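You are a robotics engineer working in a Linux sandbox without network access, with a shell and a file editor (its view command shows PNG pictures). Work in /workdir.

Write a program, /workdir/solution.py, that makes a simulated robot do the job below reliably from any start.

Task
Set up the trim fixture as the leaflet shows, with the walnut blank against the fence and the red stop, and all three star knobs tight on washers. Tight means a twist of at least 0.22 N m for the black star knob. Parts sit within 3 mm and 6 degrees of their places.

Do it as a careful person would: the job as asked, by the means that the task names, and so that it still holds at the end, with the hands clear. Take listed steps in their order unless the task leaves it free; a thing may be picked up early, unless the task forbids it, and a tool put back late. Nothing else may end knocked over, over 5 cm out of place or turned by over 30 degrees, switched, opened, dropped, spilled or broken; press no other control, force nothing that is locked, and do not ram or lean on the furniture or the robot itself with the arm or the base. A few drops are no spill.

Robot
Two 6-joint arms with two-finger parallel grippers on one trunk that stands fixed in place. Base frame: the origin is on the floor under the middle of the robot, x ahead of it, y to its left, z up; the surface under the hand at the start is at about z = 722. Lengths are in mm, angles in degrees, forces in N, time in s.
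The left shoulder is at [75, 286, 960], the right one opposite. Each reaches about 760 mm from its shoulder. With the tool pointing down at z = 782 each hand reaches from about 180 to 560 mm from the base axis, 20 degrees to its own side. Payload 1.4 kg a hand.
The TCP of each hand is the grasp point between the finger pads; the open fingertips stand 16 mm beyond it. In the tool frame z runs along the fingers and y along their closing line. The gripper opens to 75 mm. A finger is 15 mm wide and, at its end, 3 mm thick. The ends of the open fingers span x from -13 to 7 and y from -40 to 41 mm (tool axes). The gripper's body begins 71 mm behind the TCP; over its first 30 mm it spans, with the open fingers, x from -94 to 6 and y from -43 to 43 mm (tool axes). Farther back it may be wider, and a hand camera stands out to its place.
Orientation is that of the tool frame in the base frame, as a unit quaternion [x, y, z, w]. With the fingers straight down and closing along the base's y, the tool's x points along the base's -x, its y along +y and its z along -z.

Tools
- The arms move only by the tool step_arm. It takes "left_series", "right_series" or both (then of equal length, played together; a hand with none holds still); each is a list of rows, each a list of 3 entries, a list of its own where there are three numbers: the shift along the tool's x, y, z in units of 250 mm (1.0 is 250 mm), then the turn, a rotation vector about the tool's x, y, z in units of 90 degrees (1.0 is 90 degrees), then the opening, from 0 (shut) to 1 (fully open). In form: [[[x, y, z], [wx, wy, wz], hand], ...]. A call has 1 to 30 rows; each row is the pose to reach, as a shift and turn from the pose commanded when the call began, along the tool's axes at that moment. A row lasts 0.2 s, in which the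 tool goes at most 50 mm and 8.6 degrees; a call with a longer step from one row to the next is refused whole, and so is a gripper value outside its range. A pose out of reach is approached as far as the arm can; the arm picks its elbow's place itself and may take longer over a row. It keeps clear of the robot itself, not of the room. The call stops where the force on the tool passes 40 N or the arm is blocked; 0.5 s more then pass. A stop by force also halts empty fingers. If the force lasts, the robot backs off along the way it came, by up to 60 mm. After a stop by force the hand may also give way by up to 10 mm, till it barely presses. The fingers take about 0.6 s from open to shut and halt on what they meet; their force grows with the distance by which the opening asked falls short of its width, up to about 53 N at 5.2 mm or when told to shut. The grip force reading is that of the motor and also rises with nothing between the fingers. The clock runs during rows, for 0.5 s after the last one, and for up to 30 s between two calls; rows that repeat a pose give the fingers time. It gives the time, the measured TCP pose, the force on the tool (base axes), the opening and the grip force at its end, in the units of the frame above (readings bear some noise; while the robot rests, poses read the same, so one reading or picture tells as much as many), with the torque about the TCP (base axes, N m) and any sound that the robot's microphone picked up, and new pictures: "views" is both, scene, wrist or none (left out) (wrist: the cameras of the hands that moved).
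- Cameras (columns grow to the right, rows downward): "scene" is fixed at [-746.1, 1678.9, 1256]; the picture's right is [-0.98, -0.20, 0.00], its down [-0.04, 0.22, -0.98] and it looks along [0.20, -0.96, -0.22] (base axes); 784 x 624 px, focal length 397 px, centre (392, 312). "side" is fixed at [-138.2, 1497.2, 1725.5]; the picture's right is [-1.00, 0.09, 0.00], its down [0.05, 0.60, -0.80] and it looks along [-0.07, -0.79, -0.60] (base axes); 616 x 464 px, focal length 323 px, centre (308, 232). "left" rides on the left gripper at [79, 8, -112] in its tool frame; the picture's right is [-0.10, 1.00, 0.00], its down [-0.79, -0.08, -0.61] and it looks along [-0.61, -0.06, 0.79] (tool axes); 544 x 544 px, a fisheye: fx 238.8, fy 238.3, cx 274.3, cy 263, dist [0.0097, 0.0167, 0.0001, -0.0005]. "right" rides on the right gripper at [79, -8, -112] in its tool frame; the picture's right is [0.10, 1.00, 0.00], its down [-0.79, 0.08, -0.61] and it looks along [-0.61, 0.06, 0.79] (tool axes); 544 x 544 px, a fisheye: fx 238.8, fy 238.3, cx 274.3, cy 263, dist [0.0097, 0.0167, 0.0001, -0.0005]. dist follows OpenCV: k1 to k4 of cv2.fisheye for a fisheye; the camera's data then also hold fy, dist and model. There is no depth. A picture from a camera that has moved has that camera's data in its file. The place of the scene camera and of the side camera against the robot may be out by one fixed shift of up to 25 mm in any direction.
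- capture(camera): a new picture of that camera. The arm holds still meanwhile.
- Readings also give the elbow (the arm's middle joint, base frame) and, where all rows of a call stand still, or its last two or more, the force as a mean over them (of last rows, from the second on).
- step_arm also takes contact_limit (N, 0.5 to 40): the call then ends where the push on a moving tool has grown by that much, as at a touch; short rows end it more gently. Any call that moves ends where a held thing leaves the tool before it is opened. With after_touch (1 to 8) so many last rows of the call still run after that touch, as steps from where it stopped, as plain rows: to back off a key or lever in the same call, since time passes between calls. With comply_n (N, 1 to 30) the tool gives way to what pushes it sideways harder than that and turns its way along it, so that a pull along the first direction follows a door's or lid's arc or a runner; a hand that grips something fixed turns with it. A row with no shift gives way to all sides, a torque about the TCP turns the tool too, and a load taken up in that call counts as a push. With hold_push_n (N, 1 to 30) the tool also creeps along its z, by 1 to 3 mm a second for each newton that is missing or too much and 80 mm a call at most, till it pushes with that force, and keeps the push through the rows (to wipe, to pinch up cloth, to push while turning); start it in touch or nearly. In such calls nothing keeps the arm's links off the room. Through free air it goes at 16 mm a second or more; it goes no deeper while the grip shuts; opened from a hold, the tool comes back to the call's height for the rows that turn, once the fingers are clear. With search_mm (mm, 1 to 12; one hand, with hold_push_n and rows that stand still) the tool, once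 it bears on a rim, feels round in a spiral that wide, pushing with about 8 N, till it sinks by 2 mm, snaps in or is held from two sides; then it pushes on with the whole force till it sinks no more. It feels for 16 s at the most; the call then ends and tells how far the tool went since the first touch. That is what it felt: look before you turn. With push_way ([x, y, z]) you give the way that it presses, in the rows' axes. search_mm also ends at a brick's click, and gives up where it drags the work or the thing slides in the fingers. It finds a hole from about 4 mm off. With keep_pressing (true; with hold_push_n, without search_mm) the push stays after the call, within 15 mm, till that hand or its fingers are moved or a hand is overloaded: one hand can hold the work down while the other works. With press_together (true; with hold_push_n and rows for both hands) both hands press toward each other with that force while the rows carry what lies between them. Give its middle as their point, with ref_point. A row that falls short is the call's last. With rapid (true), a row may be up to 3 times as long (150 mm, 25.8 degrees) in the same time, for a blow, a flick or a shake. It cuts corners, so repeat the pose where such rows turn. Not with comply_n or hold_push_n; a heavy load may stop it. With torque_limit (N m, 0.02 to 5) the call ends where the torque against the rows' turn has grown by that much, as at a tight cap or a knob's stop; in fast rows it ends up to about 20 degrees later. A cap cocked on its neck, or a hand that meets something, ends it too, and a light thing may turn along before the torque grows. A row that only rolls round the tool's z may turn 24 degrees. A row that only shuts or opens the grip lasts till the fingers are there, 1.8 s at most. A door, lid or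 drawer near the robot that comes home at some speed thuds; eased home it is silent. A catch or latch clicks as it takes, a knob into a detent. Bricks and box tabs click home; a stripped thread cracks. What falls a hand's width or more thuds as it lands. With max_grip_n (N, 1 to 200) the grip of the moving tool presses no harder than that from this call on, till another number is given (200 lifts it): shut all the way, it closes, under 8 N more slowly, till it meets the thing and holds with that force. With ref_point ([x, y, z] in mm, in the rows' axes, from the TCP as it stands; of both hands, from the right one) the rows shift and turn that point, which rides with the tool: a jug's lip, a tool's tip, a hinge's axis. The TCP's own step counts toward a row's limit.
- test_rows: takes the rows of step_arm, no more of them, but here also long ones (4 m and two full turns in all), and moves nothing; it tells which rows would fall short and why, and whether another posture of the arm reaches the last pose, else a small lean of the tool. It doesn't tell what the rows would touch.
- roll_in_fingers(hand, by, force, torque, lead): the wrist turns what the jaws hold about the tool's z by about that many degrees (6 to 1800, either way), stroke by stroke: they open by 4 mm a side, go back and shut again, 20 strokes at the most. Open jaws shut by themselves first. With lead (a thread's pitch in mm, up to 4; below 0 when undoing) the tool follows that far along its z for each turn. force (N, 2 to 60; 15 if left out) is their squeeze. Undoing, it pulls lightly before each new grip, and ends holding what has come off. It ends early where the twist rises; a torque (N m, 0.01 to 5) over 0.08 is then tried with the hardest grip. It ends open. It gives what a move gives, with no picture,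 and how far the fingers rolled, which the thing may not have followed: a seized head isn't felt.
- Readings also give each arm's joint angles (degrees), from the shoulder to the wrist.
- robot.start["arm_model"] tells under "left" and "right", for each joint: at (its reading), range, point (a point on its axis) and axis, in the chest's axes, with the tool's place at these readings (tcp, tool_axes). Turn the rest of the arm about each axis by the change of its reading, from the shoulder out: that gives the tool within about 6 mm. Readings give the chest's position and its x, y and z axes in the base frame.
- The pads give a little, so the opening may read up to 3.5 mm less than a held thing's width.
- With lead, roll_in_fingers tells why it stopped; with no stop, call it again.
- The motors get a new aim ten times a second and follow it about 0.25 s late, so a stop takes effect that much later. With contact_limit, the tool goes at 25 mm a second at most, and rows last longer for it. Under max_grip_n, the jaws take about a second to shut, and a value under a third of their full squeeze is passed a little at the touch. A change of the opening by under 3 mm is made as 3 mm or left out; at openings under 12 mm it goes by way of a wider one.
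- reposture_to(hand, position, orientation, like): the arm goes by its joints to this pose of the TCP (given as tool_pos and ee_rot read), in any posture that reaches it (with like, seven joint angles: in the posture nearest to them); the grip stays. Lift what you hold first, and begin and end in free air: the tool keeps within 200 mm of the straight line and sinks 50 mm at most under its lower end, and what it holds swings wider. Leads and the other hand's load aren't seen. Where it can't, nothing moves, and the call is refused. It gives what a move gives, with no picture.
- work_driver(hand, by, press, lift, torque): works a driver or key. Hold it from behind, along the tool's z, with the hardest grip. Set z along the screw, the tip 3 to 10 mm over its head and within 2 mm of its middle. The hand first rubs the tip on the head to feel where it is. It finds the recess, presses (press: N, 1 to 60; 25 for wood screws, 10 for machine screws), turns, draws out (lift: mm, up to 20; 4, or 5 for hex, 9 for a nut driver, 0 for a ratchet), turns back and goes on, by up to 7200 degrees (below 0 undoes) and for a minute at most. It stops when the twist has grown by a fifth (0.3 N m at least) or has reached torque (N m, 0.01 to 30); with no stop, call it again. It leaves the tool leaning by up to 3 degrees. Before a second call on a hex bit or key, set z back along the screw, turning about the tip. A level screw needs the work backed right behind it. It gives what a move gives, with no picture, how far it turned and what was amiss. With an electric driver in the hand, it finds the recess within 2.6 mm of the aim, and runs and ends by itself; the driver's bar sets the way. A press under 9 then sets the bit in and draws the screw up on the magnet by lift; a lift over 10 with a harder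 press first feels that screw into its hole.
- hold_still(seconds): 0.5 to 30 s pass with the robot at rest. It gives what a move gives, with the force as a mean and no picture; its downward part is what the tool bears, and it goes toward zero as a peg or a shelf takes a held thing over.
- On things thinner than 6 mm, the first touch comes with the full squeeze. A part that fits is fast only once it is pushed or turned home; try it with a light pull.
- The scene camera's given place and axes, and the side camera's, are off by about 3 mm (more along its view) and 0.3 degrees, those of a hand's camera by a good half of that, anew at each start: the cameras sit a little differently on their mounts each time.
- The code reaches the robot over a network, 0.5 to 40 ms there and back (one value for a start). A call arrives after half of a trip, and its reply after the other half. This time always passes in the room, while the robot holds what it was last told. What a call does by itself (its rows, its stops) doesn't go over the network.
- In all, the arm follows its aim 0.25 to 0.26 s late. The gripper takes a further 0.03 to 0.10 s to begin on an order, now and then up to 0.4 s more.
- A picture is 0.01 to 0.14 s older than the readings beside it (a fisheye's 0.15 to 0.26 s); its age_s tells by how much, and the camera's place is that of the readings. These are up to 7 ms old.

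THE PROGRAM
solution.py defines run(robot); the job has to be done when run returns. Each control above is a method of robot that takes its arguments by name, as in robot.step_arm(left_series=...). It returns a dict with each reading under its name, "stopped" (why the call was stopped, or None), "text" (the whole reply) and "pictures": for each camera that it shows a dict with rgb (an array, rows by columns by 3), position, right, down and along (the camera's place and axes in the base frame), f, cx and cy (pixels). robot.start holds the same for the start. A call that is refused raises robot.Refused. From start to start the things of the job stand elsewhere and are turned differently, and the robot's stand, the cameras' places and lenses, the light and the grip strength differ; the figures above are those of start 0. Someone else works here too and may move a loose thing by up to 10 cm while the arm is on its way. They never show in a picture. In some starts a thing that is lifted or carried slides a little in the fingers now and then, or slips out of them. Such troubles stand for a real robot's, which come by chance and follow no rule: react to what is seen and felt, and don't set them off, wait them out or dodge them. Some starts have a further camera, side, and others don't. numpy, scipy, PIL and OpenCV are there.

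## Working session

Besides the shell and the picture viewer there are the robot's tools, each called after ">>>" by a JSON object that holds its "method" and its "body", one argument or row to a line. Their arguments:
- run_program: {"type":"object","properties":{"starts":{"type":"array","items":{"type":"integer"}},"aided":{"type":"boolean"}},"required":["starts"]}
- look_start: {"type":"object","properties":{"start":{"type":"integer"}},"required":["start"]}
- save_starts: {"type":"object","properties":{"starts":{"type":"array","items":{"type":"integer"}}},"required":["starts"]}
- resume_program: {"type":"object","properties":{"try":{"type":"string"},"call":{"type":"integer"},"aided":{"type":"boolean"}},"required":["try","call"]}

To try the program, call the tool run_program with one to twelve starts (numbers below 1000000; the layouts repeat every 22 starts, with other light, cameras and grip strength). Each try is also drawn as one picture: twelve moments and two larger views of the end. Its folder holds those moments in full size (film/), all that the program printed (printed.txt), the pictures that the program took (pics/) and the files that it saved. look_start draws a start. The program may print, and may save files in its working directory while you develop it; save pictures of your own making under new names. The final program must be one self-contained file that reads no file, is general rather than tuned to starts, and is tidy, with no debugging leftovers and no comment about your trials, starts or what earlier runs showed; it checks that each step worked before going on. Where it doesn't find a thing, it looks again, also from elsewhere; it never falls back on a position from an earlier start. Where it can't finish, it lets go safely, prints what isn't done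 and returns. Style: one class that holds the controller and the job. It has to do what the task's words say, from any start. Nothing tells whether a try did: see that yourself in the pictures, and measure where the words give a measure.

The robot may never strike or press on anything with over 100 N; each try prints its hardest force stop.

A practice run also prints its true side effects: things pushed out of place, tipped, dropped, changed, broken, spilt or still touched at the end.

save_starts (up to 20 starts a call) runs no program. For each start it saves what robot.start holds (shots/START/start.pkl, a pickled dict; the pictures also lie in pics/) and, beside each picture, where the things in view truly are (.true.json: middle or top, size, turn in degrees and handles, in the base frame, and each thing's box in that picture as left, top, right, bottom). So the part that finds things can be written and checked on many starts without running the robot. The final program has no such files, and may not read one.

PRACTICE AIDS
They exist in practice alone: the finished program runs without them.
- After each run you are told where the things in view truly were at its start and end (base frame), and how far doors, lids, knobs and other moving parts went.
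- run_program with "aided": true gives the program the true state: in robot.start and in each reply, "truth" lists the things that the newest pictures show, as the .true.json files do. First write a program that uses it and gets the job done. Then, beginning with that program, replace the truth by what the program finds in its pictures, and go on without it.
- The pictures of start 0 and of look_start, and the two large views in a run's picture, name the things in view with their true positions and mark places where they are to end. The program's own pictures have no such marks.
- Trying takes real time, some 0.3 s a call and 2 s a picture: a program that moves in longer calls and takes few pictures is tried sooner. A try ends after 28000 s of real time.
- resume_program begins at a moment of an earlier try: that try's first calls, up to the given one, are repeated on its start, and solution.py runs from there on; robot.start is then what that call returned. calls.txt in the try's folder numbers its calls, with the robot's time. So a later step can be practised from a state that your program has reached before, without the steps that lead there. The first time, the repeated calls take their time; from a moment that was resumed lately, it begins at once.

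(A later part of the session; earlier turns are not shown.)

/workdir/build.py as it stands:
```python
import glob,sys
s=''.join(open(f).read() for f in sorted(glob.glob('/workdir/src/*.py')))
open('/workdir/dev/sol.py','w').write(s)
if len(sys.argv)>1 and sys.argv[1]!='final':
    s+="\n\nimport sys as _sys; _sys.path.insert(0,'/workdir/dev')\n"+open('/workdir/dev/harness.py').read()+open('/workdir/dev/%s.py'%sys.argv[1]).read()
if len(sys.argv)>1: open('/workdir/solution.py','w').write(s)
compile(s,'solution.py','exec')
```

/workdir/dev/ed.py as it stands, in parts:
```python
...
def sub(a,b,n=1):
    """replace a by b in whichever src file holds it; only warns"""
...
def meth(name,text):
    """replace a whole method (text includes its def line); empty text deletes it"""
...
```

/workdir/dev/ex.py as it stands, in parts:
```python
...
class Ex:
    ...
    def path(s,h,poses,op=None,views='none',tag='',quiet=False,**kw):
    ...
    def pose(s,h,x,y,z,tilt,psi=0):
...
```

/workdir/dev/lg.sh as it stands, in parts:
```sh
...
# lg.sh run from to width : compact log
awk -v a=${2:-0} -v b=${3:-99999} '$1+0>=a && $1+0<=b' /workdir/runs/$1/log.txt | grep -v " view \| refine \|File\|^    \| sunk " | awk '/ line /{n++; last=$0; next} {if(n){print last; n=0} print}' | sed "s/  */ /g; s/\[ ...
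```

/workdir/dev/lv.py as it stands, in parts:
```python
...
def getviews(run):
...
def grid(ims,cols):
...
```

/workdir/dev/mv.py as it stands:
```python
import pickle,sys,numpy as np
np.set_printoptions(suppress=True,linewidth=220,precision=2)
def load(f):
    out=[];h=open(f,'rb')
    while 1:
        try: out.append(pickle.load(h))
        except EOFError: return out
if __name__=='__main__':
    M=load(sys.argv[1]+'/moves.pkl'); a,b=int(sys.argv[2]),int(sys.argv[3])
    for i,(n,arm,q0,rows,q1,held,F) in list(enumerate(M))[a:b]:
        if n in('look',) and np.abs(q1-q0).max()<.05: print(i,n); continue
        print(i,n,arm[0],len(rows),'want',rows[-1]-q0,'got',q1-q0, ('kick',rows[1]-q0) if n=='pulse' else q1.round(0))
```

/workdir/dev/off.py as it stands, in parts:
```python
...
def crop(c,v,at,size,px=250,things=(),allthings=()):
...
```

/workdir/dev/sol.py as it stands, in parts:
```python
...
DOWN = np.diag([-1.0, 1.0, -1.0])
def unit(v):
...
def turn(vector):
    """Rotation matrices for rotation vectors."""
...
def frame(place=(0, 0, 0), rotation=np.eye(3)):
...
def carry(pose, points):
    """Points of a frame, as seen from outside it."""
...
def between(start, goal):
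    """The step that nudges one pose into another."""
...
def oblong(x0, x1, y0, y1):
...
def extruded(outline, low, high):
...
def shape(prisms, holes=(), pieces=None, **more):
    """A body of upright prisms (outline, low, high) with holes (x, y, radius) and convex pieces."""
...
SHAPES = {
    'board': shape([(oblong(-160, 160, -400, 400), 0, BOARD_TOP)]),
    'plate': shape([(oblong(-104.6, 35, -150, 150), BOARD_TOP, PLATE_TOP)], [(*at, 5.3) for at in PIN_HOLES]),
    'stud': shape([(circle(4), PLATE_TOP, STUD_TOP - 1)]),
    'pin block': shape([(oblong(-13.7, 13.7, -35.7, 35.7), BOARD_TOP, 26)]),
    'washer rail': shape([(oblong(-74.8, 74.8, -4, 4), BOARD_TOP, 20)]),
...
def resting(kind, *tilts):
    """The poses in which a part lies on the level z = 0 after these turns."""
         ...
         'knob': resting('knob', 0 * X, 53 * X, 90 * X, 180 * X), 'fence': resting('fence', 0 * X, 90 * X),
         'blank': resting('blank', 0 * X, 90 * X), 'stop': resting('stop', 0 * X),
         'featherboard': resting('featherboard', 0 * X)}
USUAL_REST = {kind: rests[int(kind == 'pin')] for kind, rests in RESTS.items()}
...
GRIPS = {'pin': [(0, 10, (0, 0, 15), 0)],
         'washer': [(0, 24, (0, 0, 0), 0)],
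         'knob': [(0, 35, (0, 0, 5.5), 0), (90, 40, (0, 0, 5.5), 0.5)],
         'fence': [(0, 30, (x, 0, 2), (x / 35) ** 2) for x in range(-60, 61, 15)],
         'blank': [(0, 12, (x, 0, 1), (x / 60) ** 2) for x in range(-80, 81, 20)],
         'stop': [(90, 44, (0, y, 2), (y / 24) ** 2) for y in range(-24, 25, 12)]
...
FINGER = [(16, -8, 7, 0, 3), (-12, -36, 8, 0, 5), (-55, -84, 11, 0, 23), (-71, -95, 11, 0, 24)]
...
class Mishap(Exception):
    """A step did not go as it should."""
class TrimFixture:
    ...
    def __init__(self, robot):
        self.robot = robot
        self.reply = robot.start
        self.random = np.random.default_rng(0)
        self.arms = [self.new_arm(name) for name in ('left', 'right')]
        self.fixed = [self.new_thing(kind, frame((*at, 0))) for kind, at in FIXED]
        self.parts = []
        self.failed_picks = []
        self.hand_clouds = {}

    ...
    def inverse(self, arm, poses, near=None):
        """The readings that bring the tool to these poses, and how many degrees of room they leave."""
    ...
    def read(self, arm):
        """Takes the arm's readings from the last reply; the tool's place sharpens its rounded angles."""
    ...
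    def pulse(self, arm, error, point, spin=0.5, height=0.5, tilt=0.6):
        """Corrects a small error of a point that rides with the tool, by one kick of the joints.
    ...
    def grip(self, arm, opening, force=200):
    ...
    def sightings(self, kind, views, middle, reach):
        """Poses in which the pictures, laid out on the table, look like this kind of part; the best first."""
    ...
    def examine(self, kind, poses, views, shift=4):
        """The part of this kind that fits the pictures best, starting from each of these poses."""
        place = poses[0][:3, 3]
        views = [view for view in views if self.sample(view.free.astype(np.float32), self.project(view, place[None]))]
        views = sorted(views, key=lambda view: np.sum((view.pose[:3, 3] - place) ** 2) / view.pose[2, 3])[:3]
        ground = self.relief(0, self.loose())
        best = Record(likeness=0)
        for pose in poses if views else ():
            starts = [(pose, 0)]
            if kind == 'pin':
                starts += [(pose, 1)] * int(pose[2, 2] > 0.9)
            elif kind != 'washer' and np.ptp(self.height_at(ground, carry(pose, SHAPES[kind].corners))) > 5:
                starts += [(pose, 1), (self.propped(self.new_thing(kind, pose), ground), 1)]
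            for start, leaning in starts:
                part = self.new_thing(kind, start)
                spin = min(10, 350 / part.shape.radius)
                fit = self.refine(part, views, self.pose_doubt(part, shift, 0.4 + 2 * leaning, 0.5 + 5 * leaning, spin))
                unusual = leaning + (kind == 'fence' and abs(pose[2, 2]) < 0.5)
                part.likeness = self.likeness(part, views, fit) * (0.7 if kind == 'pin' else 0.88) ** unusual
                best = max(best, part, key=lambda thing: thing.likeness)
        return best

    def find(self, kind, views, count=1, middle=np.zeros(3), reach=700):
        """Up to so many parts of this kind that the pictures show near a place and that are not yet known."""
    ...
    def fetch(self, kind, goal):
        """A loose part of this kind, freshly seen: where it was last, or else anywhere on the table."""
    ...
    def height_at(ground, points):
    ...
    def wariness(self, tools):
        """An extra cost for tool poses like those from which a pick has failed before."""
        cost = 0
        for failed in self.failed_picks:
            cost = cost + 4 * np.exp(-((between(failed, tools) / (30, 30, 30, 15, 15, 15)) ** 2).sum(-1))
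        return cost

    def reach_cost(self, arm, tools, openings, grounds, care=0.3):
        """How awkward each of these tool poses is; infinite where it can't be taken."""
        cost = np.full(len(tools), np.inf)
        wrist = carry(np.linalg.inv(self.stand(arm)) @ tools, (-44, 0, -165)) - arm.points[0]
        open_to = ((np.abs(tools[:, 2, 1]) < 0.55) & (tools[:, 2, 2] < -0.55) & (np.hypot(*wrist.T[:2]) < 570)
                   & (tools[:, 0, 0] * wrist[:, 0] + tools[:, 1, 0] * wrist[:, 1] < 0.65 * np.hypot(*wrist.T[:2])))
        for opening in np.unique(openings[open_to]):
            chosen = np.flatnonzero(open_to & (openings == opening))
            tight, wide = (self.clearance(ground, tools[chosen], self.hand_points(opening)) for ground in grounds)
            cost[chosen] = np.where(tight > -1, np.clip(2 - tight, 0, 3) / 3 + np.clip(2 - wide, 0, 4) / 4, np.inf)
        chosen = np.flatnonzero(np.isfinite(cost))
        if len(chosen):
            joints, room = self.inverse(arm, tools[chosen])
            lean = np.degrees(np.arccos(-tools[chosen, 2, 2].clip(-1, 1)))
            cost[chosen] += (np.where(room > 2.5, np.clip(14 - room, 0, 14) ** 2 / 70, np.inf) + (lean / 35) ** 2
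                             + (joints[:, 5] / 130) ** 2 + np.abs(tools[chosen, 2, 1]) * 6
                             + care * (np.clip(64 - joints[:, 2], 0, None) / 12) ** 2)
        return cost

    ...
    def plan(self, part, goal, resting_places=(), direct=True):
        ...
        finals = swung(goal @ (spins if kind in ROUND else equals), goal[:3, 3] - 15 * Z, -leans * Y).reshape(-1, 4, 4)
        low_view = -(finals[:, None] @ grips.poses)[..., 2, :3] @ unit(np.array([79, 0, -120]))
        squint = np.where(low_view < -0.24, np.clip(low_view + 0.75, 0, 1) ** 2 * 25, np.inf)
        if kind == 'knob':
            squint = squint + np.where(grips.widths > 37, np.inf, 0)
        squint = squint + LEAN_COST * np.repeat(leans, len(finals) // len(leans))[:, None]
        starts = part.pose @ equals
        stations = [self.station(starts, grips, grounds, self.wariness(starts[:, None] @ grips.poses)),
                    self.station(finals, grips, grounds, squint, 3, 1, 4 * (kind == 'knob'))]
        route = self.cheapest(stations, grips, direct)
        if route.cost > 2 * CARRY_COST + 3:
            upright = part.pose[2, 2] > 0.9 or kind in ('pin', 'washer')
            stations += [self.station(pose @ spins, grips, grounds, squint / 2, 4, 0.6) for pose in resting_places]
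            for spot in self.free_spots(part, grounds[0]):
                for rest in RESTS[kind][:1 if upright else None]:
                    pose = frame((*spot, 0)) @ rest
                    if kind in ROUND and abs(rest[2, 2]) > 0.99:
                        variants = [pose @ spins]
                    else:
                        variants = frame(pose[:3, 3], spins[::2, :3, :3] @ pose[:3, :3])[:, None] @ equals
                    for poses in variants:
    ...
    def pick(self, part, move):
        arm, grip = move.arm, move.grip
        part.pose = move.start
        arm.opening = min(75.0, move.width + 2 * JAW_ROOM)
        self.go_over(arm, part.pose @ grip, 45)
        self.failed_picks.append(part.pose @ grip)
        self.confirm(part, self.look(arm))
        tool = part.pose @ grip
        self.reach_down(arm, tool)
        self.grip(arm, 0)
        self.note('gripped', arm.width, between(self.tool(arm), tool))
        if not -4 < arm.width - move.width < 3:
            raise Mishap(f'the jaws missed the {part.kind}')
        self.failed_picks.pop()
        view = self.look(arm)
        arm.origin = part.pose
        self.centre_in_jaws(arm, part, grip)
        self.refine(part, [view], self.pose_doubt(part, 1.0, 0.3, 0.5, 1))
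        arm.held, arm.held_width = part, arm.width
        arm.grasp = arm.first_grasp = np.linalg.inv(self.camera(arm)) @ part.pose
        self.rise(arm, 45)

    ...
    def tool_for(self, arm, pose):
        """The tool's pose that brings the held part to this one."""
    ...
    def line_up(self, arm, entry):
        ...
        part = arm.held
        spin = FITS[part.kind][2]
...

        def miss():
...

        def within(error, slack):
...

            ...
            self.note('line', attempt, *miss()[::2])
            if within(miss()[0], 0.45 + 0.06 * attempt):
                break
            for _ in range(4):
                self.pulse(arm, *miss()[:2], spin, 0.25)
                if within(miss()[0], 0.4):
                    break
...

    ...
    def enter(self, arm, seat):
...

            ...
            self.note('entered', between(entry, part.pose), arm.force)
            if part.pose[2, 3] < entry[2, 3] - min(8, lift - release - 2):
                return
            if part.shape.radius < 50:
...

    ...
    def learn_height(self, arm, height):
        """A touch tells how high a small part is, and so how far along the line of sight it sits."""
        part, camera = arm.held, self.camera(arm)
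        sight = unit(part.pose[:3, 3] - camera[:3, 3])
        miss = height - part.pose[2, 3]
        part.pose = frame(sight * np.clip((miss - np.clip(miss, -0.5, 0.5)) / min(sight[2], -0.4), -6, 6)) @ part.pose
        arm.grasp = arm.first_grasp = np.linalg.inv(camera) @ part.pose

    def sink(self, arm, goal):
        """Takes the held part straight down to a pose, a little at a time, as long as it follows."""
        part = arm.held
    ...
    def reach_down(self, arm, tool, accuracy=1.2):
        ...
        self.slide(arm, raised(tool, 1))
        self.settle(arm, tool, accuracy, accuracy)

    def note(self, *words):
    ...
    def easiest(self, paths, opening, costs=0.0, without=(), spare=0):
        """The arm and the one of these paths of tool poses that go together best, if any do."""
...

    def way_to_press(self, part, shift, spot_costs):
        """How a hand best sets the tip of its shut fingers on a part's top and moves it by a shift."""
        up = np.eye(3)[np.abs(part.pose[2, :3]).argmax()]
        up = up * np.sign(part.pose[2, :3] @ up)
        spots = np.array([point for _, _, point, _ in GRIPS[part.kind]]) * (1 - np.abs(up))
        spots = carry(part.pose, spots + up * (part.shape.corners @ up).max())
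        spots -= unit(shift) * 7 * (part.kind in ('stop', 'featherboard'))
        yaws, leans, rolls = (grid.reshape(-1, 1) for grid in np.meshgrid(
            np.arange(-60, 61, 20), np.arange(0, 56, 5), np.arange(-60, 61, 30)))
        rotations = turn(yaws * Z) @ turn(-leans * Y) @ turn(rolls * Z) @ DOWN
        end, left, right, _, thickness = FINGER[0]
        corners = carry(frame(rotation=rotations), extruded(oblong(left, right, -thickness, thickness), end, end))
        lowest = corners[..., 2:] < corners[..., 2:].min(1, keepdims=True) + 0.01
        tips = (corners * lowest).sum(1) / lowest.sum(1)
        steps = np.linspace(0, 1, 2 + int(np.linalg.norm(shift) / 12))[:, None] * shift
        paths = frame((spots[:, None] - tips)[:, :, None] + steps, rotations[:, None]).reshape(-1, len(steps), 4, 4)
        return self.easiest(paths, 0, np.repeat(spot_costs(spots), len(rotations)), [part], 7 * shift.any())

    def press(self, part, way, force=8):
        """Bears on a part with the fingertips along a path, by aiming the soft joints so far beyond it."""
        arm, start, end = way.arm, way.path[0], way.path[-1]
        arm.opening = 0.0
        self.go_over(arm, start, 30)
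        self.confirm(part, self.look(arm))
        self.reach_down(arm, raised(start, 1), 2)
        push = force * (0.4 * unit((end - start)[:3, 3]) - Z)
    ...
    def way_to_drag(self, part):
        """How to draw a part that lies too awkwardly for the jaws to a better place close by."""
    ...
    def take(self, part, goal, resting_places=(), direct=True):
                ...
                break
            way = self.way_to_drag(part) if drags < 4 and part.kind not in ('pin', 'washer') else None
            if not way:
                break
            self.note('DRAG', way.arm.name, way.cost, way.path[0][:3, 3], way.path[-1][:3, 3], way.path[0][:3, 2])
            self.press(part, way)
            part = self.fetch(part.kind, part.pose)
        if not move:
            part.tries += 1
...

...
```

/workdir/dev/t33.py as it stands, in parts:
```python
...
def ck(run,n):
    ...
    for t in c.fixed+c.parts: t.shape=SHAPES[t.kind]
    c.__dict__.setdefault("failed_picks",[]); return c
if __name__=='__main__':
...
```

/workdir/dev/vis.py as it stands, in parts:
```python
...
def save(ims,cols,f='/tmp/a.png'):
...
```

```bash
cd /workdir; cp -r src src_after025; cat dev/ed.py; awk '$1+0>=100 && $1+0<=400' runs/025_start306/log.txt | grep -v " view \| refine \|File\|^    \|hover\|fetch" | sed "s/  */ /g; s/\[ /[/g; s/np.float64//g" | cut -c1-100 | head -90
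```

```text
import glob
def sub(a,b,n=1):
    """replace a by b in whichever src file holds it; only warns"""
    fs=[f for f in sorted(glob.glob('/workdir/src/*.py')) if a in open(f).read()]
    if len(fs)!=1 or (n==1 and open(fs[0]).read().count(a)!=1): print('!! SUB FAILED',len(fs),repr(a[:70])); return
    s=open(fs[0]).read(); open(fs[0],'w').write(s.replace(a,b))
def meth(name,text):
    """replace a whole method (text includes its def line); empty text deletes it"""
    import re
    for f in sorted(glob.glob('/workdir/src/*.py')):
        s=open(f).read(); m=re.search(r'(    @staticmethod\n)?    def %s\(.*?\n(?=    def |    @static|    # [A-Z]|\Z)'%name,s,re.S)
        if m: open(f,'w').write(s[:m.start()]+(text.strip('\n')+'\n\n' if text else '')+s[m.end():]); return
    print('!! METH FAILED',name)
101 SLID
101 line 1 [-1.5 0.8 0. 0.4 1.3 0.3] 5.59
106 line 2 [0.3 -0.7 0. 0.1 0.7 0. ] 4.22
108 line 3 [0.3 -0.3 0. 0.1 0.7 0.1] 4.22
110 sunk [1.8 -0.4 3.2 -0.1 -0.5 -0.1] [0.5 0.4 -0.1]
111 sunk [2. -0.3 3. -0.1 -0.5 -0.1] [1.5 -0.9 0.8]
112 entered [2.2 -0.3 -8.3 -0.2 -0.6 -0.1] [0.9 0. 0.9]
115 SEAT pin 0.48 [0.1 0.1 -0.6 -0. -0.1 0. ]
115 seat-truth 1 [12.8 100.2 41.4] ('TRUE', [13.0, 100.0, 42.0], -60.0, 0, {})
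115 == CKPT 1 t=276 real=613 cpu=70
124 PLAN pin right 9.95 1.01 1
129 gripped 8.7 [0.7 -0.4 -0.3 -0.4 0. -0.1]
131 lean 0.0 0
135 SLID
135 line 0 [-3.4 -2.7 -3.2 -2.1 3. -0.1] 7.72
140 line 1 [-2.4 -0.4 0. -1.1 2.1 0.1] 3.73
145 line 2 [1.3 1.1 0. -0.2 1. -1. ] 2.3
150 line 3 [0.5 -0.5 0. -0.7 1.1 -0.7] 2.8
155 line 4 [-0.8 -0. 0. -0.7 1.3 -0. ] 2.36
160 line 5 [1.2 1.5 0. -0. 0.5 -0. ] 2.1
165 line 6 [1.1 -0. 0. -0.4 0.5 -0.2] 3.82
167 line 7 [0.2 -0.3 0. -0.5 0.7 -0.1] 3.79
169 entered [-0.3 0.2 -1.1 0.3 -0.4 0.1] [-5.5 -3.1 1.1]
171 line 0 [3.7 2.3 5.2 0. 0.1 -0.1] -0.65
176 line 1 [1.8 1.5 5.4 -0.2 0.5 -0.1] -0.87
181 line 2 [0.6 0.3 0. -0.3 0.6 -0.1] 3.47
184 line 3 [0.2 0.5 0. -0.2 0.6 -0.1] 3.3
186 entered [0.2 -0. -1.1 0.1 -0.5 0. ] [-3.8 -2.3 -0.5]
188 line 0 [3.3 1.6 4.7 0.1 0.1 -0. ] -0.16
193 line 1 [-0.9 -0.9 0. -0.4 0.7 0.5] 3.09
196 line 2 [-0.3 0.1 0. -0.2 0.6 0.6] 2.6
198 entered [0. -0.3 -0.9 -0. -0.5 0.3] [-2.6 -2.3 -0.2]
200 line 0 [3.4 3.4 3.4 0.2 0.2 -0.3] 1.1
205 line 1 [-0.1 0.1 0. -0.4 0.8 -0.4] 2.75
207 entered [-0.2 0.5 -1. 0.3 -0.4 -0. ] [-4.6 -3.4 -0.1]
209 line 0 [0. 0.2 0. -0.4 0.5 0. ] 2.85
211 entered [-0.4 0.3 -0.7 0.3 -0.3 -0. ] [-4.6 -3.5 0.1]
213 line 0 [3.6 -0.1 0. -0.3 0.4 0.1] 4.15
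218 line 1 [0.5 -0.9 0. -0.6 1. 0.8] 5.07
223 line 2 [0.6 0.9 0. -0.3 0.9 1.8] 4.18
228 line 3 [-0.8 -0.9 0. -0.9 1.3 1.8] 5.48
233 line 4 [1.1 1.4 0. -0.2 0.8 1.7] 4.11
238 line 5 [0.3 -0.4 0. -0.5 1. 1.2] 2.94
240 sunk [1.6 1.1 4.9 0.4 -0.6 -0.1] [1.9 1.1 0.1]
241 entered [1.8 1.1 -6.7 0.2 -0.6 -0. ] [3.4 1. -0.9]
243 line 0 [4.4 5.6 0. -0.1 0.5 0. ] 2.64
248 line 1 [2.4 3.7 4. -0.2 0.8 -1. ] 0.51
253 line 2 [0.7 -0.6 0. -1.1 1.1 -1.5] 2.85
258 line 3 [-0.7 -0.5 0. -1. 1.5 -1.7] 2.74
263 line 4 [-0.6 -0.4 0. -1. 1.4 -1.7] 2.75
265 entered [3.3 3.5 2.9 1.2 -1.4 0. ] [-0.9 -1.7 0.9]
267 line 0 [-7.8 -7.7 0. -1.1 1.3 0. ] 2.62
272 line 1 [2.3 1.5 3.9 0.2 -0.2 1.1] 0.63
277 line 2 [2.5 1.3 3.7 0. -0.3 1.5] 0.81
282 line 3 [0.7 -0.3 0. -0.1 0.1 0.9] 3.23
287 line 4 [0.3 1.5 5.2 -0. 0.3 1.5] -0.66
292 line 5 [4.7 1.9 4.9 0.1 -0.6 1.2] -0.42
297 line 6 [1.7 1.3 3.4 -0.1 -0. 1.4] 1.08
302 line 7 [0.5 1.3 2.6 -0.1 0.3 1.5] 1.92
306 MISHAP the pin could not be lined up
309 lean 0.0 0
313 line 0 [5.8 2. 0. 0.2 -0.1 0.3] 5.46
318 SLID
318 line 1 [-0.5 0.1 5.4 -0.5 1.8 0.1] -0.92
323 line 2 [-0.4 0. 0. -0.2 0.5 -0.2] 3.11
325 sunk [3.5 0.8 2.2 0.4 -1. -0. ] [0.6 0.3 -0.2]
326 sunk [3.6 0.4 2.1 0.3 -0.8 -0.1] [1.5 -0.5 -0.2]
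327 entered [3.5 0.6 -9.8 0.3 -0.8 -0. ] [0. 0.5 -0.7]
335 PLAN pin right 10.12 1.17 1
340 gripped 8.7 [-0.9 0.2 -0.3 -0.1 0.6 0.2]
342 lean 0.0 0
346 line 0 [2. 1.9 0. 0.2 -0.1 0.1] 4.44
348 SLID
348 line 1 [-1.9 -1.4 0. -1.3 2. 0. ] 5.33
353 line 2 [0.4 1.2 0. -0.3 0.8 0.1] 2.39
358 line 3 [0.8 0.2 0. -0.5 0.8 -0. ] 2.61
360 line 4 [-0.3 0.2 0. -0.5 1. 0.1] 2.95
362 sunk [3. 2.2 7.8 0.6 -0.8 0. ] [-0.3 0.5 0.8]
363 entered [3.3 2.5 -3.7 0.7 -1.1 0. ] [-1.5 -1.1 0.5]
365 line 0 [2.7 1.6 4. -0.5 1. 0. ] 0.49
367 line 1 [-0.4 -0.6 0. -0.8 1.3 0. ] 6.0
372 line 2 [-0.9 -0.3 0. -0.7 1.4 0.1] 6.19
377 line 3 [0.7 -0.2 0. -0.5 1. -0.3] 5.31
380 line 4 [0.6 -0.2 0. -0.6 1. 0. ] 5.39
382 sunk [-0.9 0.1 1. -0. 0. -0. ] [-2.5 -0.8 -0.3]
383 entered [-0.5 -0.3 -10.7 -0.1 -0. -0.1] [0.8 0.7 0.3]
386 SEAT pin 0.36 [0. 0. -1. 0.2 -0.2 -0. ]
386 seat-truth 1 [12.7 -100.1 41. ] ('TRUE', [13.0, -100.0, 42.0], -45.0, 0, {})
386 == CKPT 2 t=669 real=1449 cpu=81
395 PLAN fence left 5.97 0.55 1
```

```bash
cd /workdir/dev; cat > t45.py <<'E'
import glob,re,collections
S=collections.defaultdict(list)
for d in sorted(glob.glob('/workdir/runs/02[245]_start*')):
    run=d.split('/')[-1][9:]; kind=None; cur=None
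    for l in open(d+'/log.txt'):
        if ' PLAN ' in l: kind=l.split()[2]
        if ' lean ' in l: cur=[]; S[kind].append((run,cur))
        if ' entered ' in l:
            v=[float(x) for x in re.findall(r'-?\d+\.?\d*',l.split('entered')[1])]
            if cur is None or (not S[kind]) or S[kind][-1][0]!=run or (cur and cur[-1][2]<-8 ): cur=[]; S[kind].append((run,cur))
            cur.append(v)
for k,v in S.items():
    print(k,sorted(collections.Counter(len(c) for _,c in v).items()))
    for r,c in v:
        if len(c)>2: print('   ',r,*['(%.1f %.1f %.1f)'%tuple(x[:3]) for x in c][:9])
E
python3 t45.py | cut -c1-200
```

```text
pin [(1, 72), (2, 4), (3, 2), (7, 1)]
    244 (1.9 1.2 -6.2) (4.1 2.6 3.0) (2.3 1.3 -11.5)
    280 (-0.0 -0.2 -1.0) (1.2 1.3 -1.8) (0.9 0.5 -9.0)
    306 (-0.3 0.2 -1.1) (0.2 -0.0 -1.1) (0.0 -0.3 -0.9) (-0.2 0.5 -1.0) (-0.4 0.3 -0.7) (1.8 1.1 -6.7) (3.3 3.5 2.9)
fence [(0, 2), (1, 32), (2, 1), (3, 1), (4, 1)]
    271 (4.1 -0.4 0.4) (2.9 -0.4 -0.4) (3.2 -0.4 -2.6) (1.4 -0.2 -33.0)
    300 (3.0 -1.0 0.4) (2.3 -0.9 -1.1) (0.5 -0.6 -22.9)
stop [(0, 1), (1, 29), (2, 2), (19, 1)]
    256 (-3.9 -2.7 0.3) (-3.2 -1.8 0.3) (-4.5 -3.2 -0.0) (-4.0 -1.4 -0.0) (-6.4 -3.8 -0.0) (-3.2 -6.5 0.1) (-5.4 0.2 0.1) (-4.1 -6.1 0.4) (-0.2 -2.5 0.8)
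featherboard [(1, 32)]
washer [(1, 88), (2, 3), (3, 1), (4, 1), (5, 1)]
    244 (0.0 -0.1 -8.0) (1.5 0.0 -7.8) (2.0 0.7 3.2) (0.6 -0.5 -8.2)
    254 (-0.1 -0.6 -0.8) (-0.1 -0.3 -0.8) (-0.0 -0.7 -1.0) (4.0 4.0 0.3) (-0.8 -0.8 -11.2)
    272 (0.2 -0.1 -0.4) (0.0 -0.4 -0.8) (-0.8 -0.4 -12.7)
knob [(1, 48), (2, 8), (3, 10), (4, 1), (5, 1), (6, 1), (7, 1), (9, 1), (11, 1)]
    242 (0.8 -0.1 1.1) (1.3 0.1 -6.8) (0.9 0.3 -6.6) (3.7 -0.9 1.3) (2.0 -0.6 -0.0) (0.6 -1.6 -0.0) (0.9 1.4 -6.3)
    243 (0.2 -0.2 -6.2) (1.1 -0.3 -5.7) (0.5 0.2 -6.5)
    244 (0.3 -0.4 -5.7) (0.8 0.2 -7.1) (0.6 0.5 -6.6)
    245 (-0.2 0.5 -7.3) (0.7 0.2 -7.2) (-0.2 0.5 -7.1)
    247 (0.3 0.2 -6.3) (-0.5 -0.2 -5.6) (-0.3 0.3 -6.7)
    250 (0.1 -0.5 -0.3) (-0.5 -0.0 -0.6) (-0.1 -0.7 -1.0) (0.9 -0.1 -7.5) (1.2 -0.4 -5.7) (-0.4 0.6 -6.9)
    251 (0.6 0.1 -6.7) (0.8 0.1 -7.2) (-0.3 0.7 -6.3)
    253 (1.0 -0.1 -6.5) (-1.1 0.1 -0.9) (-1.0 0.9 -1.1) (0.6 -0.8 -1.0) (-0.3 1.1 -1.2) (-2.4 0.8 -0.9) (1.2 0.5 -7.4) (-0.4 1.3 -3.8) (1.3 -1.5 3.4)
    254 (0.1 -0.6 -6.4) (1.2 0.3 -5.7) (-0.1 0.1 -6.5)
    256 (0.2 0.0 -5.2) (0.7 0.1 -5.9) (-0.2 -0.0 -6.3)
    260 (0.2 -0.4 -6.0) (0.8 0.4 -7.2) (0.9 1.0 -6.8)
    278 (-0.5 0.1 -0.5) (-0.9 -0.2 -0.6) (-0.7 -1.3 -0.8) (0.4 0.6 -1.0) (-3.7 0.2 -7.1)
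    287 (0.8 -1.3 0.9) (0.8 0.2 -4.4) (2.5 -4.3 1.2) (0.6 0.2 -7.0)
    289 (0.0 -3.0 -2.1) (-1.1 -2.5 -3.9) (-0.0 -4.0 -1.0) (2.8 0.1 2.6) (-1.4 -3.1 -3.5) (2.8 -1.3 2.7) (0.6 1.2 0.0) (-0.1 -3.1 -3.4) (4.0 -0.4 2.6)
    298 (-0.6 0.1 -0.7) (1.0 -0.4 -1.0) (1.1 -0.0 -7.2)
    300 (-0.4 0.3 -3.7) (0.6 0.3 2.4) (-0.8 -0.3 -6.0)
```

```bash
cd /workdir; cat > /tmp/e.py <<'E'
from ed import *
meth('settle','''
    def settle(self, arm, goal, across=1.0, upright=1.5):
        """Brings the tool to a pose close by, going by the readings, and tells how far off it stays."""
        for slack in np.maximum(1, np.linspace(0.6, 1.8, 11)):
            tool = self.tool(arm)
            error = between(tool, goal)
            if max(np.hypot(*error[:2]) / across, abs(error[2]) / upright, np.abs(error[3:]).max() / 1.2) < slack:
                break
            self.pulse(arm, error, tool[:3, 3], height=across / upright)
        return np.abs(between(self.tool(arm), goal)[:3]).max()
''')
sub('''        self.settle(arm, tool, accuracy, accuracy)
''','''        return self.settle(arm, tool, accuracy, accuracy)
''')
sub('''        self.reach_down(arm, tool)
        self.grip(arm, 0)
''','''        if self.reach_down(arm, tool) > 1 + part.tries + part.shape.radius / 20:
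            raise Mishap(f'the jaws do not get round the {part.kind}')
        self.grip(arm, 0)
''')
sub('self.failed_picks','self.failures',0) if 0 else None
import glob
for f in glob.glob('/workdir/src/*.py'):
    s=open(f).read(); open(f,'w').write(s.replace('failed_picks','failures'))
sub('from which a pick has failed before','from which a pick or a drag has failed before')
# entering
sub('''            if part.pose[2, 3] < entry[2, 3] - min(8, lift - release - 2):
''','''            if entry[2, 3] - part.pose[2, 3] > min(5 + part.shape.radius / 25, 8, lift - release - 2):
''')
sub('''        """A touch tells how high a small part is, and so how far along the line of sight it sits."""
        part, camera = arm.held, self.camera(arm)
        sight = unit(part.pose[:3, 3] - camera[:3, 3])
        miss = height - part.pose[2, 3]
        part.pose = frame(sight * np.clip((miss - np.clip(miss, -0.5, 0.5)) / min(sight[2], -0.4), -6, 6)) @ part.pose
''','''        """A touch tells how high a small part is, and so how far along the line of sight it sits.

        A part that seems too low may have gone part of the way on, so that counts for less.
        """
        part, camera = arm.held, self.camera(arm)
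        sight = unit(part.pose[:3, 3] - camera[:3, 3])
        miss = height - part.pose[2, 3]
        part.pose = frame(sight * np.clip((miss - np.clip(miss, -0.5, 0.5)) / min(sight[2], -0.4), -1.5, 6)) @ part.pose
''')
sub('''            if within(miss()[0], 0.45 + 0.06 * attempt):
                break
''','''            if within(miss()[0], 0.45 + 0.06 * attempt):
                break
            if self.inverse(arm, self.tool_for(arm, entry), arm.joints)[0][2] < 30:
                raise Mishap(f'the arm does not reach far enough with the {part.kind}')
''')
sub('''                             + care * (np.clip(64 - joints[:, 2], 0, None) / 12) ** 2)
''','''                             + care * (np.clip(((64, 42) - joints[:, 2:3]) / (12, 3), 0, None) ** 2).sum(1))
''')
sub('''grounds, squint, 3, 1, 4 * (kind == 'knob'))]''','''grounds, squint, 3, 1 + part.tries / 3, 4 * (kind == 'knob'))]''')
# drags
meth('way_to_press','''
    def way_to_press(self, part, shift, spot_costs):
        """How a hand best sets the tip of its shut fingers on a part's top and moves it by a shift.

        Fingers that lean far find no hold on a plain top, but they catch in a hole.
        """
        up = np.eye(3)[np.abs(part.pose[2, :3]).argmax()]
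        up = up * np.sign(part.pose[2, :3] @ up)
        holes = [(x, y, 0) for x, y, _ in part.shape.holes if up[2] and shift.any()]
        spots = np.array([point for _, _, point, _ in GRIPS[part.kind]] + holes) * (1 - np.abs(up))
        spots = carry(part.pose, spots + up * (part.shape.corners @ up).max())
        plain = np.arange(len(spots))[:, None] < len(GRIPS[part.kind])
        spots -= unit(shift) * np.where(plain, 7, 3) * (part.kind in ('stop', 'featherboard'))
        yaws, leans, rolls = (grid.reshape(-1, 1) for grid in np.meshgrid(
            np.arange(-60, 61, 20), np.arange(0, 56, 5), np.arange(-60, 61, 30)))
        rotations = turn(yaws * Z) @ turn(-leans * Y) @ turn(rolls * Z) @ DOWN
        end, left, right, _, thickness = FINGER[0]
        corners = carry(frame(rotation=rotations), extruded(oblong(left, right, -thickness, thickness), end, end))
        lowest = corners[..., 2:] < corners[..., 2:].min(1, keepdims=True) + 0.01
        tips = (corners * lowest).sum(1) / lowest.sum(1)
        steps = np.linspace(0, 1, 2 + int(np.linalg.norm(shift) / 12))[:, None] * shift
        paths = frame((spots[:, None] - tips)[:, :, None] + steps, rotations[:, None]).reshape(-1, len(steps), 4, 4)
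        costs = (spot_costs(spots)[:, None] + 6 * plain * (leans.T > 45)).ravel() + self.wariness(paths[:, 0])
        return self.easiest(paths, 0, costs, [part], 7 * shift.any())
''')
sub('''            way = self.way_to_drag(part) if drags < 4 and part.kind not in ('pin', 'washer') else None
''','''            way = self.way_to_drag(part) if drags < 4 and part.kind != 'pin' else None
''')
sub('''            self.press(part, way)
            part = self.fetch(part.kind, part.pose)
''','''            before = part.pose
            self.failures.append(way.path[0])
            self.press(part, way)
            part = self.fetch(part.kind, part.pose)
            if np.linalg.norm((part.pose - before)[:2, 3]) > 10:
                self.failures.pop()
''')
# resting poses
sub("""'stop': resting('stop', 0 * X),
""","""'stop': resting('stop', 0 * X, 90 * Y),
""")
sub("""            upright = part.pose[2, 2] > 0.9 or kind in ('pin', 'washer')
""","""            upright = starts[:, 2, 2].max() > 0.9 or kind in ('pin', 'washer')
""")
sub("""            elif kind != 'washer' and np.ptp(self.height_at(ground, carry(pose, SHAPES[kind].corners))) > 5:
""","""            elif np.ptp(self.height_at(ground, carry(pose, SHAPES[kind].corners))) > 5:
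""")
E
PYTHONPATH=dev python3 /tmp/e.py; sed -i 's/failed_picks/failures/' dev/t33.py; python3 build.py; cat dev/t38.py; cat dev/lv.py | head -30; cat dev/off.py
```

```text
from t33 import *
from lv import getviews
import re
# re-run fetch of leaning featherboards
for f in sorted(glob.glob('/workdir/runs/02[124]*/log.txt')):
    run=f.split('/')[-2]; st=int(run.split('start')[1])
    if st%22 not in (8,12,19,20): continue
    L=open(f).read().split('\n'); idx=[i for i,l in enumerate(L) if 'fetch featherboard' in l]
    if not idx: continue
    V=getviews('/workdir/runs/'+run); c=ck(run,5); c.failed_picks=[]
    c.parts=[t for t in c.parts if t.kind!='featherboard']
    tr=[l for l in L[idx[0]:] if 'hover-truth' in l][0].split('TRUE')[1]
    for i in idx[:4]:
        if any(' pressed ' in l or 'gripped' in l for l in L[idx[0]:i]): break
        ns=[int(l.split()[2]) for l in L[:i] if ' view ' in l][-2:]
        at=np.array([float(x) for x in re.findall(r'-?\d+\.?\d*',L[i].split('[')[1])])
        t0=time.time(); F=c.find('featherboard',[V[n] for n in ns],1,at,230)
        print(run,L[i].split(']',1)[1][-45:],'->',[(round(p.likeness,2).item(),p.pose[:3,3].round(1).tolist(),int(np.degrees(np.arccos(p.pose[2,2])))) for p in F],tr[:35],'%.1fs'%(time.time()-t0))
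from off import *
from mv import load
import sys
def getviews(run):
    out={}
    for d in load(run+'/views.pkl'):
        im=cv2.imdecode(d['png'],1)
        v=Record(**d); v.raw=im; v.image=cv2.GaussianBlur(im.astype(np.float32),(0,0),0.6); v.free=np.unpackbits(d['free'])[:im.shape[0]*im.shape[1]].reshape(im.shape[:2])>0; v.tints={}
        out[v.n]=v
    return out
def things_of(v): return [Record(kind=k,shape=SHAPES[k],pose=p,placed=pl,held=h) for k,p,pl,h in v.parts]
def grid(ims,cols):
    while len(ims)%cols: ims.append(ims[0]*0)
    return np.vstack([np.hstack(ims[i:i+cols]) for i in range(0,len(ims),cols)])
if __name__=='__main__':
    # lv.py run views... [size=..] [at=x,y,z] [ov=0/1]
    o=dict(a.split('=') for a in sys.argv[2:] if '=' in a); ns=[int(a) for a in sys.argv[2:] if '=' not in a]
    V=getviews('/workdir/runs/'+sys.argv[1]); c=start(0); ims=[]
    for n in ns:
        v=V[n if n>=0 else max(V)+1+n]; T=things_of(v); held=[t for t in T if t.held]
        if 'size' in o:
            at=eval(o['at']) if 'at' in o else (held[0].pose[:3,3] if held else v.tool[:3,3])
            for ov in ([0,1] if o.get('ov','2')=='2' else [int(o['ov'])]):
                im=crop(c,v,at,float(o['size']),int(o.get('px',300)),(T+c.fixed)*ov)
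                cv2.putText(im,'#%d'%v.n,(3,26),0,0.42,(255,0,0)); ims.append(im)
        else:
            im=overlay(c,v,(T+c.fixed)*int(o.get('ov',1)),int(o.get('s',1))); cv2.putText(im,'#%d'%v.n,(3,16),0,0.5,(255,0,0)); ims.append(im)
    save(ims,min(len(ims),int(o.get('cols',4 if 'size' in o else 2))))
from sol import *
import pickle,json,glob,time
from vis import save
np.set_printoptions(suppress=True,linewidth=200,precision=1)
NAMES={'brass dowel pin':'pin','beech fence bar':'fence','red stop block':'stop','walnut edging blank':'blank','yellow featherboard':'featherboard','thick steel washer':'washer','black star knob':'knob'}
def y0(st): return {5:40,13:40,7:90,15:90,9:190,19:190,6:240,17:240}.get(st%22,140)
def truths(st):
    th={}
    for f in glob.glob(f'/workdir/shots/{st%22}/pics/*.true.json'):
        for t in json.load(open(f))['things']:
            if t['name'] in NAMES: th[(t['name'],tuple(t['centre']))]=t
    return [Record(kind=NAMES[t['name']],shape=SHAPES[NAMES[t['name']]],tilt=t['tilt'],placed=False,pose=frame(np.array(t['centre'])-(545,y0(st),722),turn(t['yaw']*Z))) for t in th.values()]
def overlay(c,view,things,s=2,mask=True):
    im=cv2.resize(view.image.clip(0,255).astype(np.uint8),None,fx=s,fy=s,interpolation=cv2.INTER_CUBIC)
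    eye=view.pose[:3,3]
    for t in things:
        P,W,k=c.edges(t,eye); ok=np.ones(len(P),bool)
        for o in things: ok&=~c.hidden_by(o,eye,P,-0.3)
        for p in (c.project(view,P[ok])+.5)*s-.5:
            if np.abs(p).max()<1e4: cv2.circle(im,tuple(np.round(p*16).astype(int)),8,(255,0,255),-1,cv2.LINE_AA,4)
    if mask:
        cs,_=cv2.findContours(cv2.resize(view.free.astype(np.uint8),None,fx=s,fy=s),cv2.RETR_LIST,cv2.CHAIN_APPROX_NONE); cv2.drawContours(im,cs,-1,(0,255,0),1)
    return im
def start(st): return TrimFixture(Record(start=pickle.load(open(f'/workdir/shots/{st}/start.pkl','rb'))))
def crop(c,v,at,size,px=250,things=(),allthings=()):
    eye=v.pose[:3,3]; at=np.array(at,float); z=at-eye; D=np.linalg.norm(z); z/=D; x=unit(np.cross(z,Z)); y=np.cross(z,x)
    a=(np.arange(px)-px/2+.5)/px*size
    uv=c.project(v,at+a[None,:,None]*x+a[:,None,None]*y).astype(np.float32)
    im=cv2.remap(v.image.astype(np.float32),uv,None,cv2.INTER_LANCZOS4).clip(0,255).astype(np.uint8)
    for t in things:
        P,W,k=c.edges(t,eye); ok=np.ones(len(P),bool)
        for o in list(things)+list(allthings): ok&=~c.hidden_by(o,eye,P,-0.3)
        d=P[ok]-eye; d=d/(d@z)[:,None]*D
        for p in np.c_[d@x,d@y]/size*px+px/2-.5:
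            if np.abs(p).max()<1e4: cv2.circle(im,tuple(np.round(p*16).astype(int)),12,(255,0,255) if t.kind!='stop' else (0,255,255),-1,cv2.LINE_AA,4)
    cv2.putText(im,'%d el%d'%(D,np.degrees(np.arcsin(-z[2]))),(3,12),0,0.42,(0,0,255))
    return im
def allviews():
    V=pickle.load(open('/workdir/dev/views.pkl','rb'))
    for st,v in V: v.image=v.image.astype(np.float32)
    return V
```

```bash
cd /workdir; awk '$1+0>=270' runs/025_start295/log.txt | grep -v " refine \|File\|^    " | sed "s/  */ /g; s/\[ /[/g; s/np.float64//g" | cut -c1-150 | head -40; echo; grep -v " refine \|File\|^    " runs/025_start306/log.txt | grep -B8 -A14 "gripped 0.0" | sed "s/  */ /g; s/\[ /[/g; s/np.float64//g" | cut -c1-150
```

```text
272 view 69 r 114/253 [-1.1 0.6 2.4 -0. 0.7 0.2]
275 view 70 r 119/215 [-0.9 0. 0.5 0. -0.2 -0.1]
275 put [0.2 1.4 2.2 0.5 -0.4 -0.3] [0.6 -0.5 0.5]
277 == CKPT 0 t=774 real=1617 cpu=196
285 view 71 l 110/190 [-0.9 1.1 -0. 0.1 0. 0.2]
287 view 72 l 66/86 [0.2 -0.1 0.1 -0.2 0. 0.1]
287 fetch pin [48.9 304.9 25. ] []
289 view 73 l 107/206 [0.3 -0.3 -0.2 0.1 -0. 0.1]
291 view 74 l 57/96 [-0.4 1.6 0.4 -0.2 -0.1 -0.1]
291 fetch pin [90. 220. 12.] []
293 view 75 l 33/55 [-0. 0.1 0. 0. -0. 0. ]
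295 view 76 l 36/45 [0.2 -0.5 0. -0.1 -0. -0.1]
295 fetch pin [90. 440. 12.] []
297 view 77 l 263/480 [0.3 -0. 0.6 -0. 0.2 -0. ]
299 view 78 l 132/275 [-1.2 -0.6 -0.2 -0.1 -0.2 -0.2]
299 fetch pin [-80. 220. 12.] []
301 view 79 l 78/130 [-0.5 0.6 0.1 -0. 0. -0. ]
303 view 80 l 51/68 [-0.1 -0. 0.2 -0. -0.1 0.1]
303 fetch pin [-80. 440. 12.] []
305 view 81 l 192/310 [0.1 0.4 -0.1 0.2 -0. -0. ]
307 view 82 l 77/193 [-0.2 -0.3 -0.4 -0.1 -0. -0. ]
307 fetch pin [90. 0. 12.] []
309 view 83 l 172/270 [0. 0.4 0.3 -0. 0.1 -0.1]
311 view 84 l 122/229 [-0.6 -0.1 1. -0.1 0. -0.1]
311 fetch pin [-270. 220. 12.] []
313 view 85 l 185/407 [-0.2 -0.3 -0.5 0.1 -0. 0.1]
315 view 86 l 275/534 [-0.2 0.1 -0.1 0. 0. -0.1]
315 fetch pin [-80. 0. 12.] []
317 view 87 l 61/101 [0. -0.1 0.1 -0. 0. 0.1]
319 view 88 l 35/45 [0.1 -0.7 0.3 -0.2 -0.1 -0.1]
319 fetch pin [-270. 440. 12.] []
321 view 89 l 119/258 [0.5 -0.5 1.5 0.1 0.2 0.1]
323 view 90 l 170/270 [-0.2 0.7 -0.3 0. -0. -0.2]
323 fetch pin [-270. 0. 12.] []
326 view 91 r 109/255 [0.1 0. -0.5 0.1 -0. 0. ]
328 view 92 r 186/354 [-0.3 0.2 1.1 -0.1 0.1 0. ]
328 fetch pin [90. -220. 12.] []
330 view 93 r 260/523 [1.1 0.5 0. -0.2 0.3 -0.1]
332 view 94 r 176/337 [1.3 -0.6 -0.1 -0.1 0.1 0. ]
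332 fetch pin [-80. -220. 12.] [((0.38), [-86.0, -322.5, 36.8])]

581 == CKPT 7 t=1036 real=2086 cpu=109
588 view 158 r 208/412 [-0.4 1. -0.3 0. -0.1 0. ]
590 view 159 r 244/405 [0.7 -0.4 0.4 0. 0. 0. ]
590 fetch washer [-30.2 -261.9 25. ] [((0.45), [-30.1, -261.9, 21.4])]
590 PLAN washer left 10.2 2.27 1
593 view 160 l 196/326 [0.1 0.4 -0.7 -0.2 -0.1 -0.1]
593 hover washer 0.37
593 hover-truth [-30.4 -261.9 21.3] ('TRUE', [-30.0, -262.0, 21.0], -90.0, 0, {})
600 gripped 0.0 [-1.8 0.6 -4.7 0.2 0.7 -0.3]
600 MISHAP the jaws missed the washer
609 view 161 r 139/292 [-0.3 0.1 -0.2 0.1 -0. -0. ]
611 view 162 r 212/388 [0.7 -0.1 0.3 0. 0. 0. ]
611 fetch washer [24.8 -261.8 25. ] []
613 view 163 r 89/220 [0.2 -0.8 -0.3 -0. -0.1 -0.1]
615 view 164 r 170/313 [-0.5 -0.1 0.5 -0. 0. -0.2]
615 fetch washer [90. -220. 12.] [((0.45), [24.7, -262.1, 21.6])]
615 PLAN washer right 10.93 2.02 1
617 view 165 r 160/299 [0.4 -0.8 0.3 0.1 0. -0. ]
617 hover washer 0.26
617 hover-truth [24.8 -261.8 21.6] ('TRUE', [25.0, -262.0, 21.0], -90.0, 0, {})
620 gripped 21.7 [-0.6 0.4 0.4 -0.2 -0.2 0.2]
621 view 166 r 118/252 [-0.2 0.4 0.1 0. -0.1 -0.1]
622 lean 0.0 5
```

```bash
cd /workdir; grep -v " refine \|File\|^    " runs/025_start295/log.txt | grep -A16 "CKPT 3" | sed "s/  */ /g; s/\[ /[/g; s/np.float64//g" | cut -c1-150;  grep -v " refine \|File\|^    " runs/025_start295/log.txt | grep  "fetch stop" | tail -22 | head -8| sed "s/  */ /g; s/\[ /[/g; s/np.float64//g" | cut -c1-150; echo; grep -v " refine \|File\|^    " runs/025_start306/log.txt | grep -A22 "CKPT 8" | sed "s/  */ /g; s/\[ /[/g; s/np.float64//g" | cut -c1-150
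```

```text
434 == CKPT 3 t=1072 real=2044 cpu=217
440 view 123 l 96/282 [1.5 1.2 -2.1 -0.4 0.1 0.2]
442 view 124 l 240/441 [-0.4 0.2 0.2 0.1 0. -0.2]
442 fetch stop [-209.8 -8.6 25. ] [((0.66), [-208.3, -9.0, 8.0])]
442 PLAN stop left 4.3 0.87 1
444 view 125 l 112/192 [-1. 0.5 1.3 -0.1 -0.2 0.1]
444 hover stop 0.68
444 hover-truth [-209. -8.5 8.4] ('TRUE', [-209.0, -9.0, 8.0], -30.0, 0, {})
450 gripped 15.3 [0.1 -0.2 -0.7 -0. 0.1 0.1]
450 MISHAP the jaws missed the stop
458 view 126 l 127/262 [-0.3 -0.7 1.1 0.3 -0. 0.2]
460 view 127 l 268/468 [0.1 0.2 -0.2 -0.1 0.1 -0.3]
460 fetch stop [-209. -8.5 25. ] []
462 view 128 l 114/258 [-0.9 0.2 0.9 0.1 -0.1 0.3]
464 view 129 l 206/331 [0.5 0.3 -0.3 -0.1 0.1 -0.1]
464 fetch stop [-270. 0. 12.] [((0.27), [-197.6, -13.4, 7.3])]
464 PLAN stop left 11.45 4.12 36
768 fetch stop [90. 220. 12.] []
773 fetch stop [-270. -440. 12.] []
778 fetch stop [-270. 220. 12.] []
782 fetch stop [-80. 440. 12.] []
786 fetch stop [90. 440. 12.] []
790 fetch stop [-270. 440. 12.] []
798 fetch stop [-38.4 -112.2 38.9] []
803 fetch stop [-80. -220. 12.] []

640 == CKPT 8 t=1144 real=2239 cpu=115
646 view 173 r 227/420 [0.1 -0.4 -0.2 -0.1 -0.1 -0.2]
648 view 174 r 259/426 [0.8 -0.3 0.3 -0. 0. -0. ]
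648 fetch washer [-30.4 -261.9 25. ] [((0.33), [-18.3, -271.0, 13.6])]
648 PLAN washer right 8.9 4.01 1
650 view 175 r 249/448 [-0.5 0.7 0.5 -0. -0. 0.1]
650 hover washer 0.2
650 hover-truth [-17.9 -271.2 13.7] ('TRUE', [-20.0, -272.0, 19.0], -104.0, 27, {})
658 gripped 11.5 [-0.2 -6.6 -3. -1. 0.3 1.9]
658 MISHAP the jaws missed the washer
666 view 176 r 242/418 [-0.4 0.1 -0.3 0.1 -0. 0. ]
668 view 177 r 262/426 [0.7 -0.6 0.3 0. 0. -0.1]
668 fetch washer [-17.9 -271.2 25. ] []
670 view 178 r 289/533 [0.9 -0.3 0. -0. 0. -0.1]
672 view 179 r 238/419 [0.3 -0.1 0.3 -0. 0. 0.1]
672 fetch washer [-80. -220. 12.] []
674 view 180 r 98/220 [-0. 0.2 -0.3 0.1 -0. -0.1]
676 view 181 r 188/320 [-0.3 -0.2 0.4 0. 0. -0.2]
676 fetch washer [90. -220. 12.] []
678 view 182 r 198/288 [-0.1 0.9 -0.2 -0. 0.1 0. ]
680 view 183 r 211/372 [-0.3 -0.1 -0.3 0.1 -0. -0.1]
680 fetch washer [-80. -440. 12.] []
682 view 184 r 80/117 [-0.3 0.3 -1.2 0.1 -0.1 -0. ]
```

```bash
cd /workdir/dev; export OMP_NUM_THREADS=1 OPENBLAS_NUM_THREADS=1; cat > t46.py <<'E'
from t33 import *
from lv import getviews
np.set_printoptions(precision=1)
def show(F): return [(round(float(p.likeness),2),p.pose[:3,3].round(1).tolist(),int(np.degrees(np.arccos(abs(p.pose[2,2]))))) for p in F]
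V=getviews('/workdir/runs/025_start295'); c=ck('025_start295',3); c.parts=[t for t in c.parts if t.kind!='stop']
ims=[]
for ns,at in (((123,124),(-209,-8,25)),((126,127),(-209,-8,25)),((128,129),(-270,0,12))):
    vs=[V[n] for n in ns]; t0=time.time()
    print(ns,[s[:3,3].round().tolist() for s in c.sightings('stop',vs,np.array(at),190)][:3]); F=c.find('stop',vs,1,np.array(at),190); print(show(F),'%.1fs'%(time.time()-t0))
    ims+=[crop(c,v,(-209,-8,20),130,200,F) for v in vs]
V=getviews('/workdir/runs/025_start306'); c=ck('025_start306',8); c.parts=[t for t in c.parts if t.kind!='washer' or t.placed]
for ns,at in (((173,174),(-30,-262,25)),((176,177),(-18,-271,25))):
    vs=[V[n] for n in ns]; t0=time.time()
    print(ns,[s[:3,3].round().tolist() for s in c.sightings('washer',vs,np.array(at),160)][:3]); F=c.find('washer',vs,1,np.array(at),160); print(show(F),'%.1fs'%(time.time()-t0))
    ims+=[crop(c,v,(-20,-272,19),60,200,F) for v in vs]
save(ims,5)
E
python3 t46.py
```

```text
(123, 124) [[-207.0, -9.0, 8.0]]
[(0.66, [-208.3, -9.0, 8.0], 0)] 0.2s
(126, 127) [[-204.0, -9.0, 8.0], [-183.0, -3.0, 8.0], [-222.0, -15.0, 8.0]]
[(0.65, [-208.4, -7.7, 22.1], 89)] 0.8s
(128, 129) [[-195.0, -10.0, 8.0], [-204.0, -28.0, 8.0]]
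[(0.57, [-208.4, -7.9, 21.9], 89)] 0.4s
(173, 174) [[-19.0, -272.0, 14.0], [-78.0, -366.0, 28.0], [-20.0, -408.0, 2.0]]
[(0.44, [-20.3, -272.2, 19.3], 27)] 0.3s
(176, 177) [[-20.0, -408.0, 2.0], [-79.0, -320.0, 28.0], [-78.0, -366.0, 28.0]]
[] 0.3s
```

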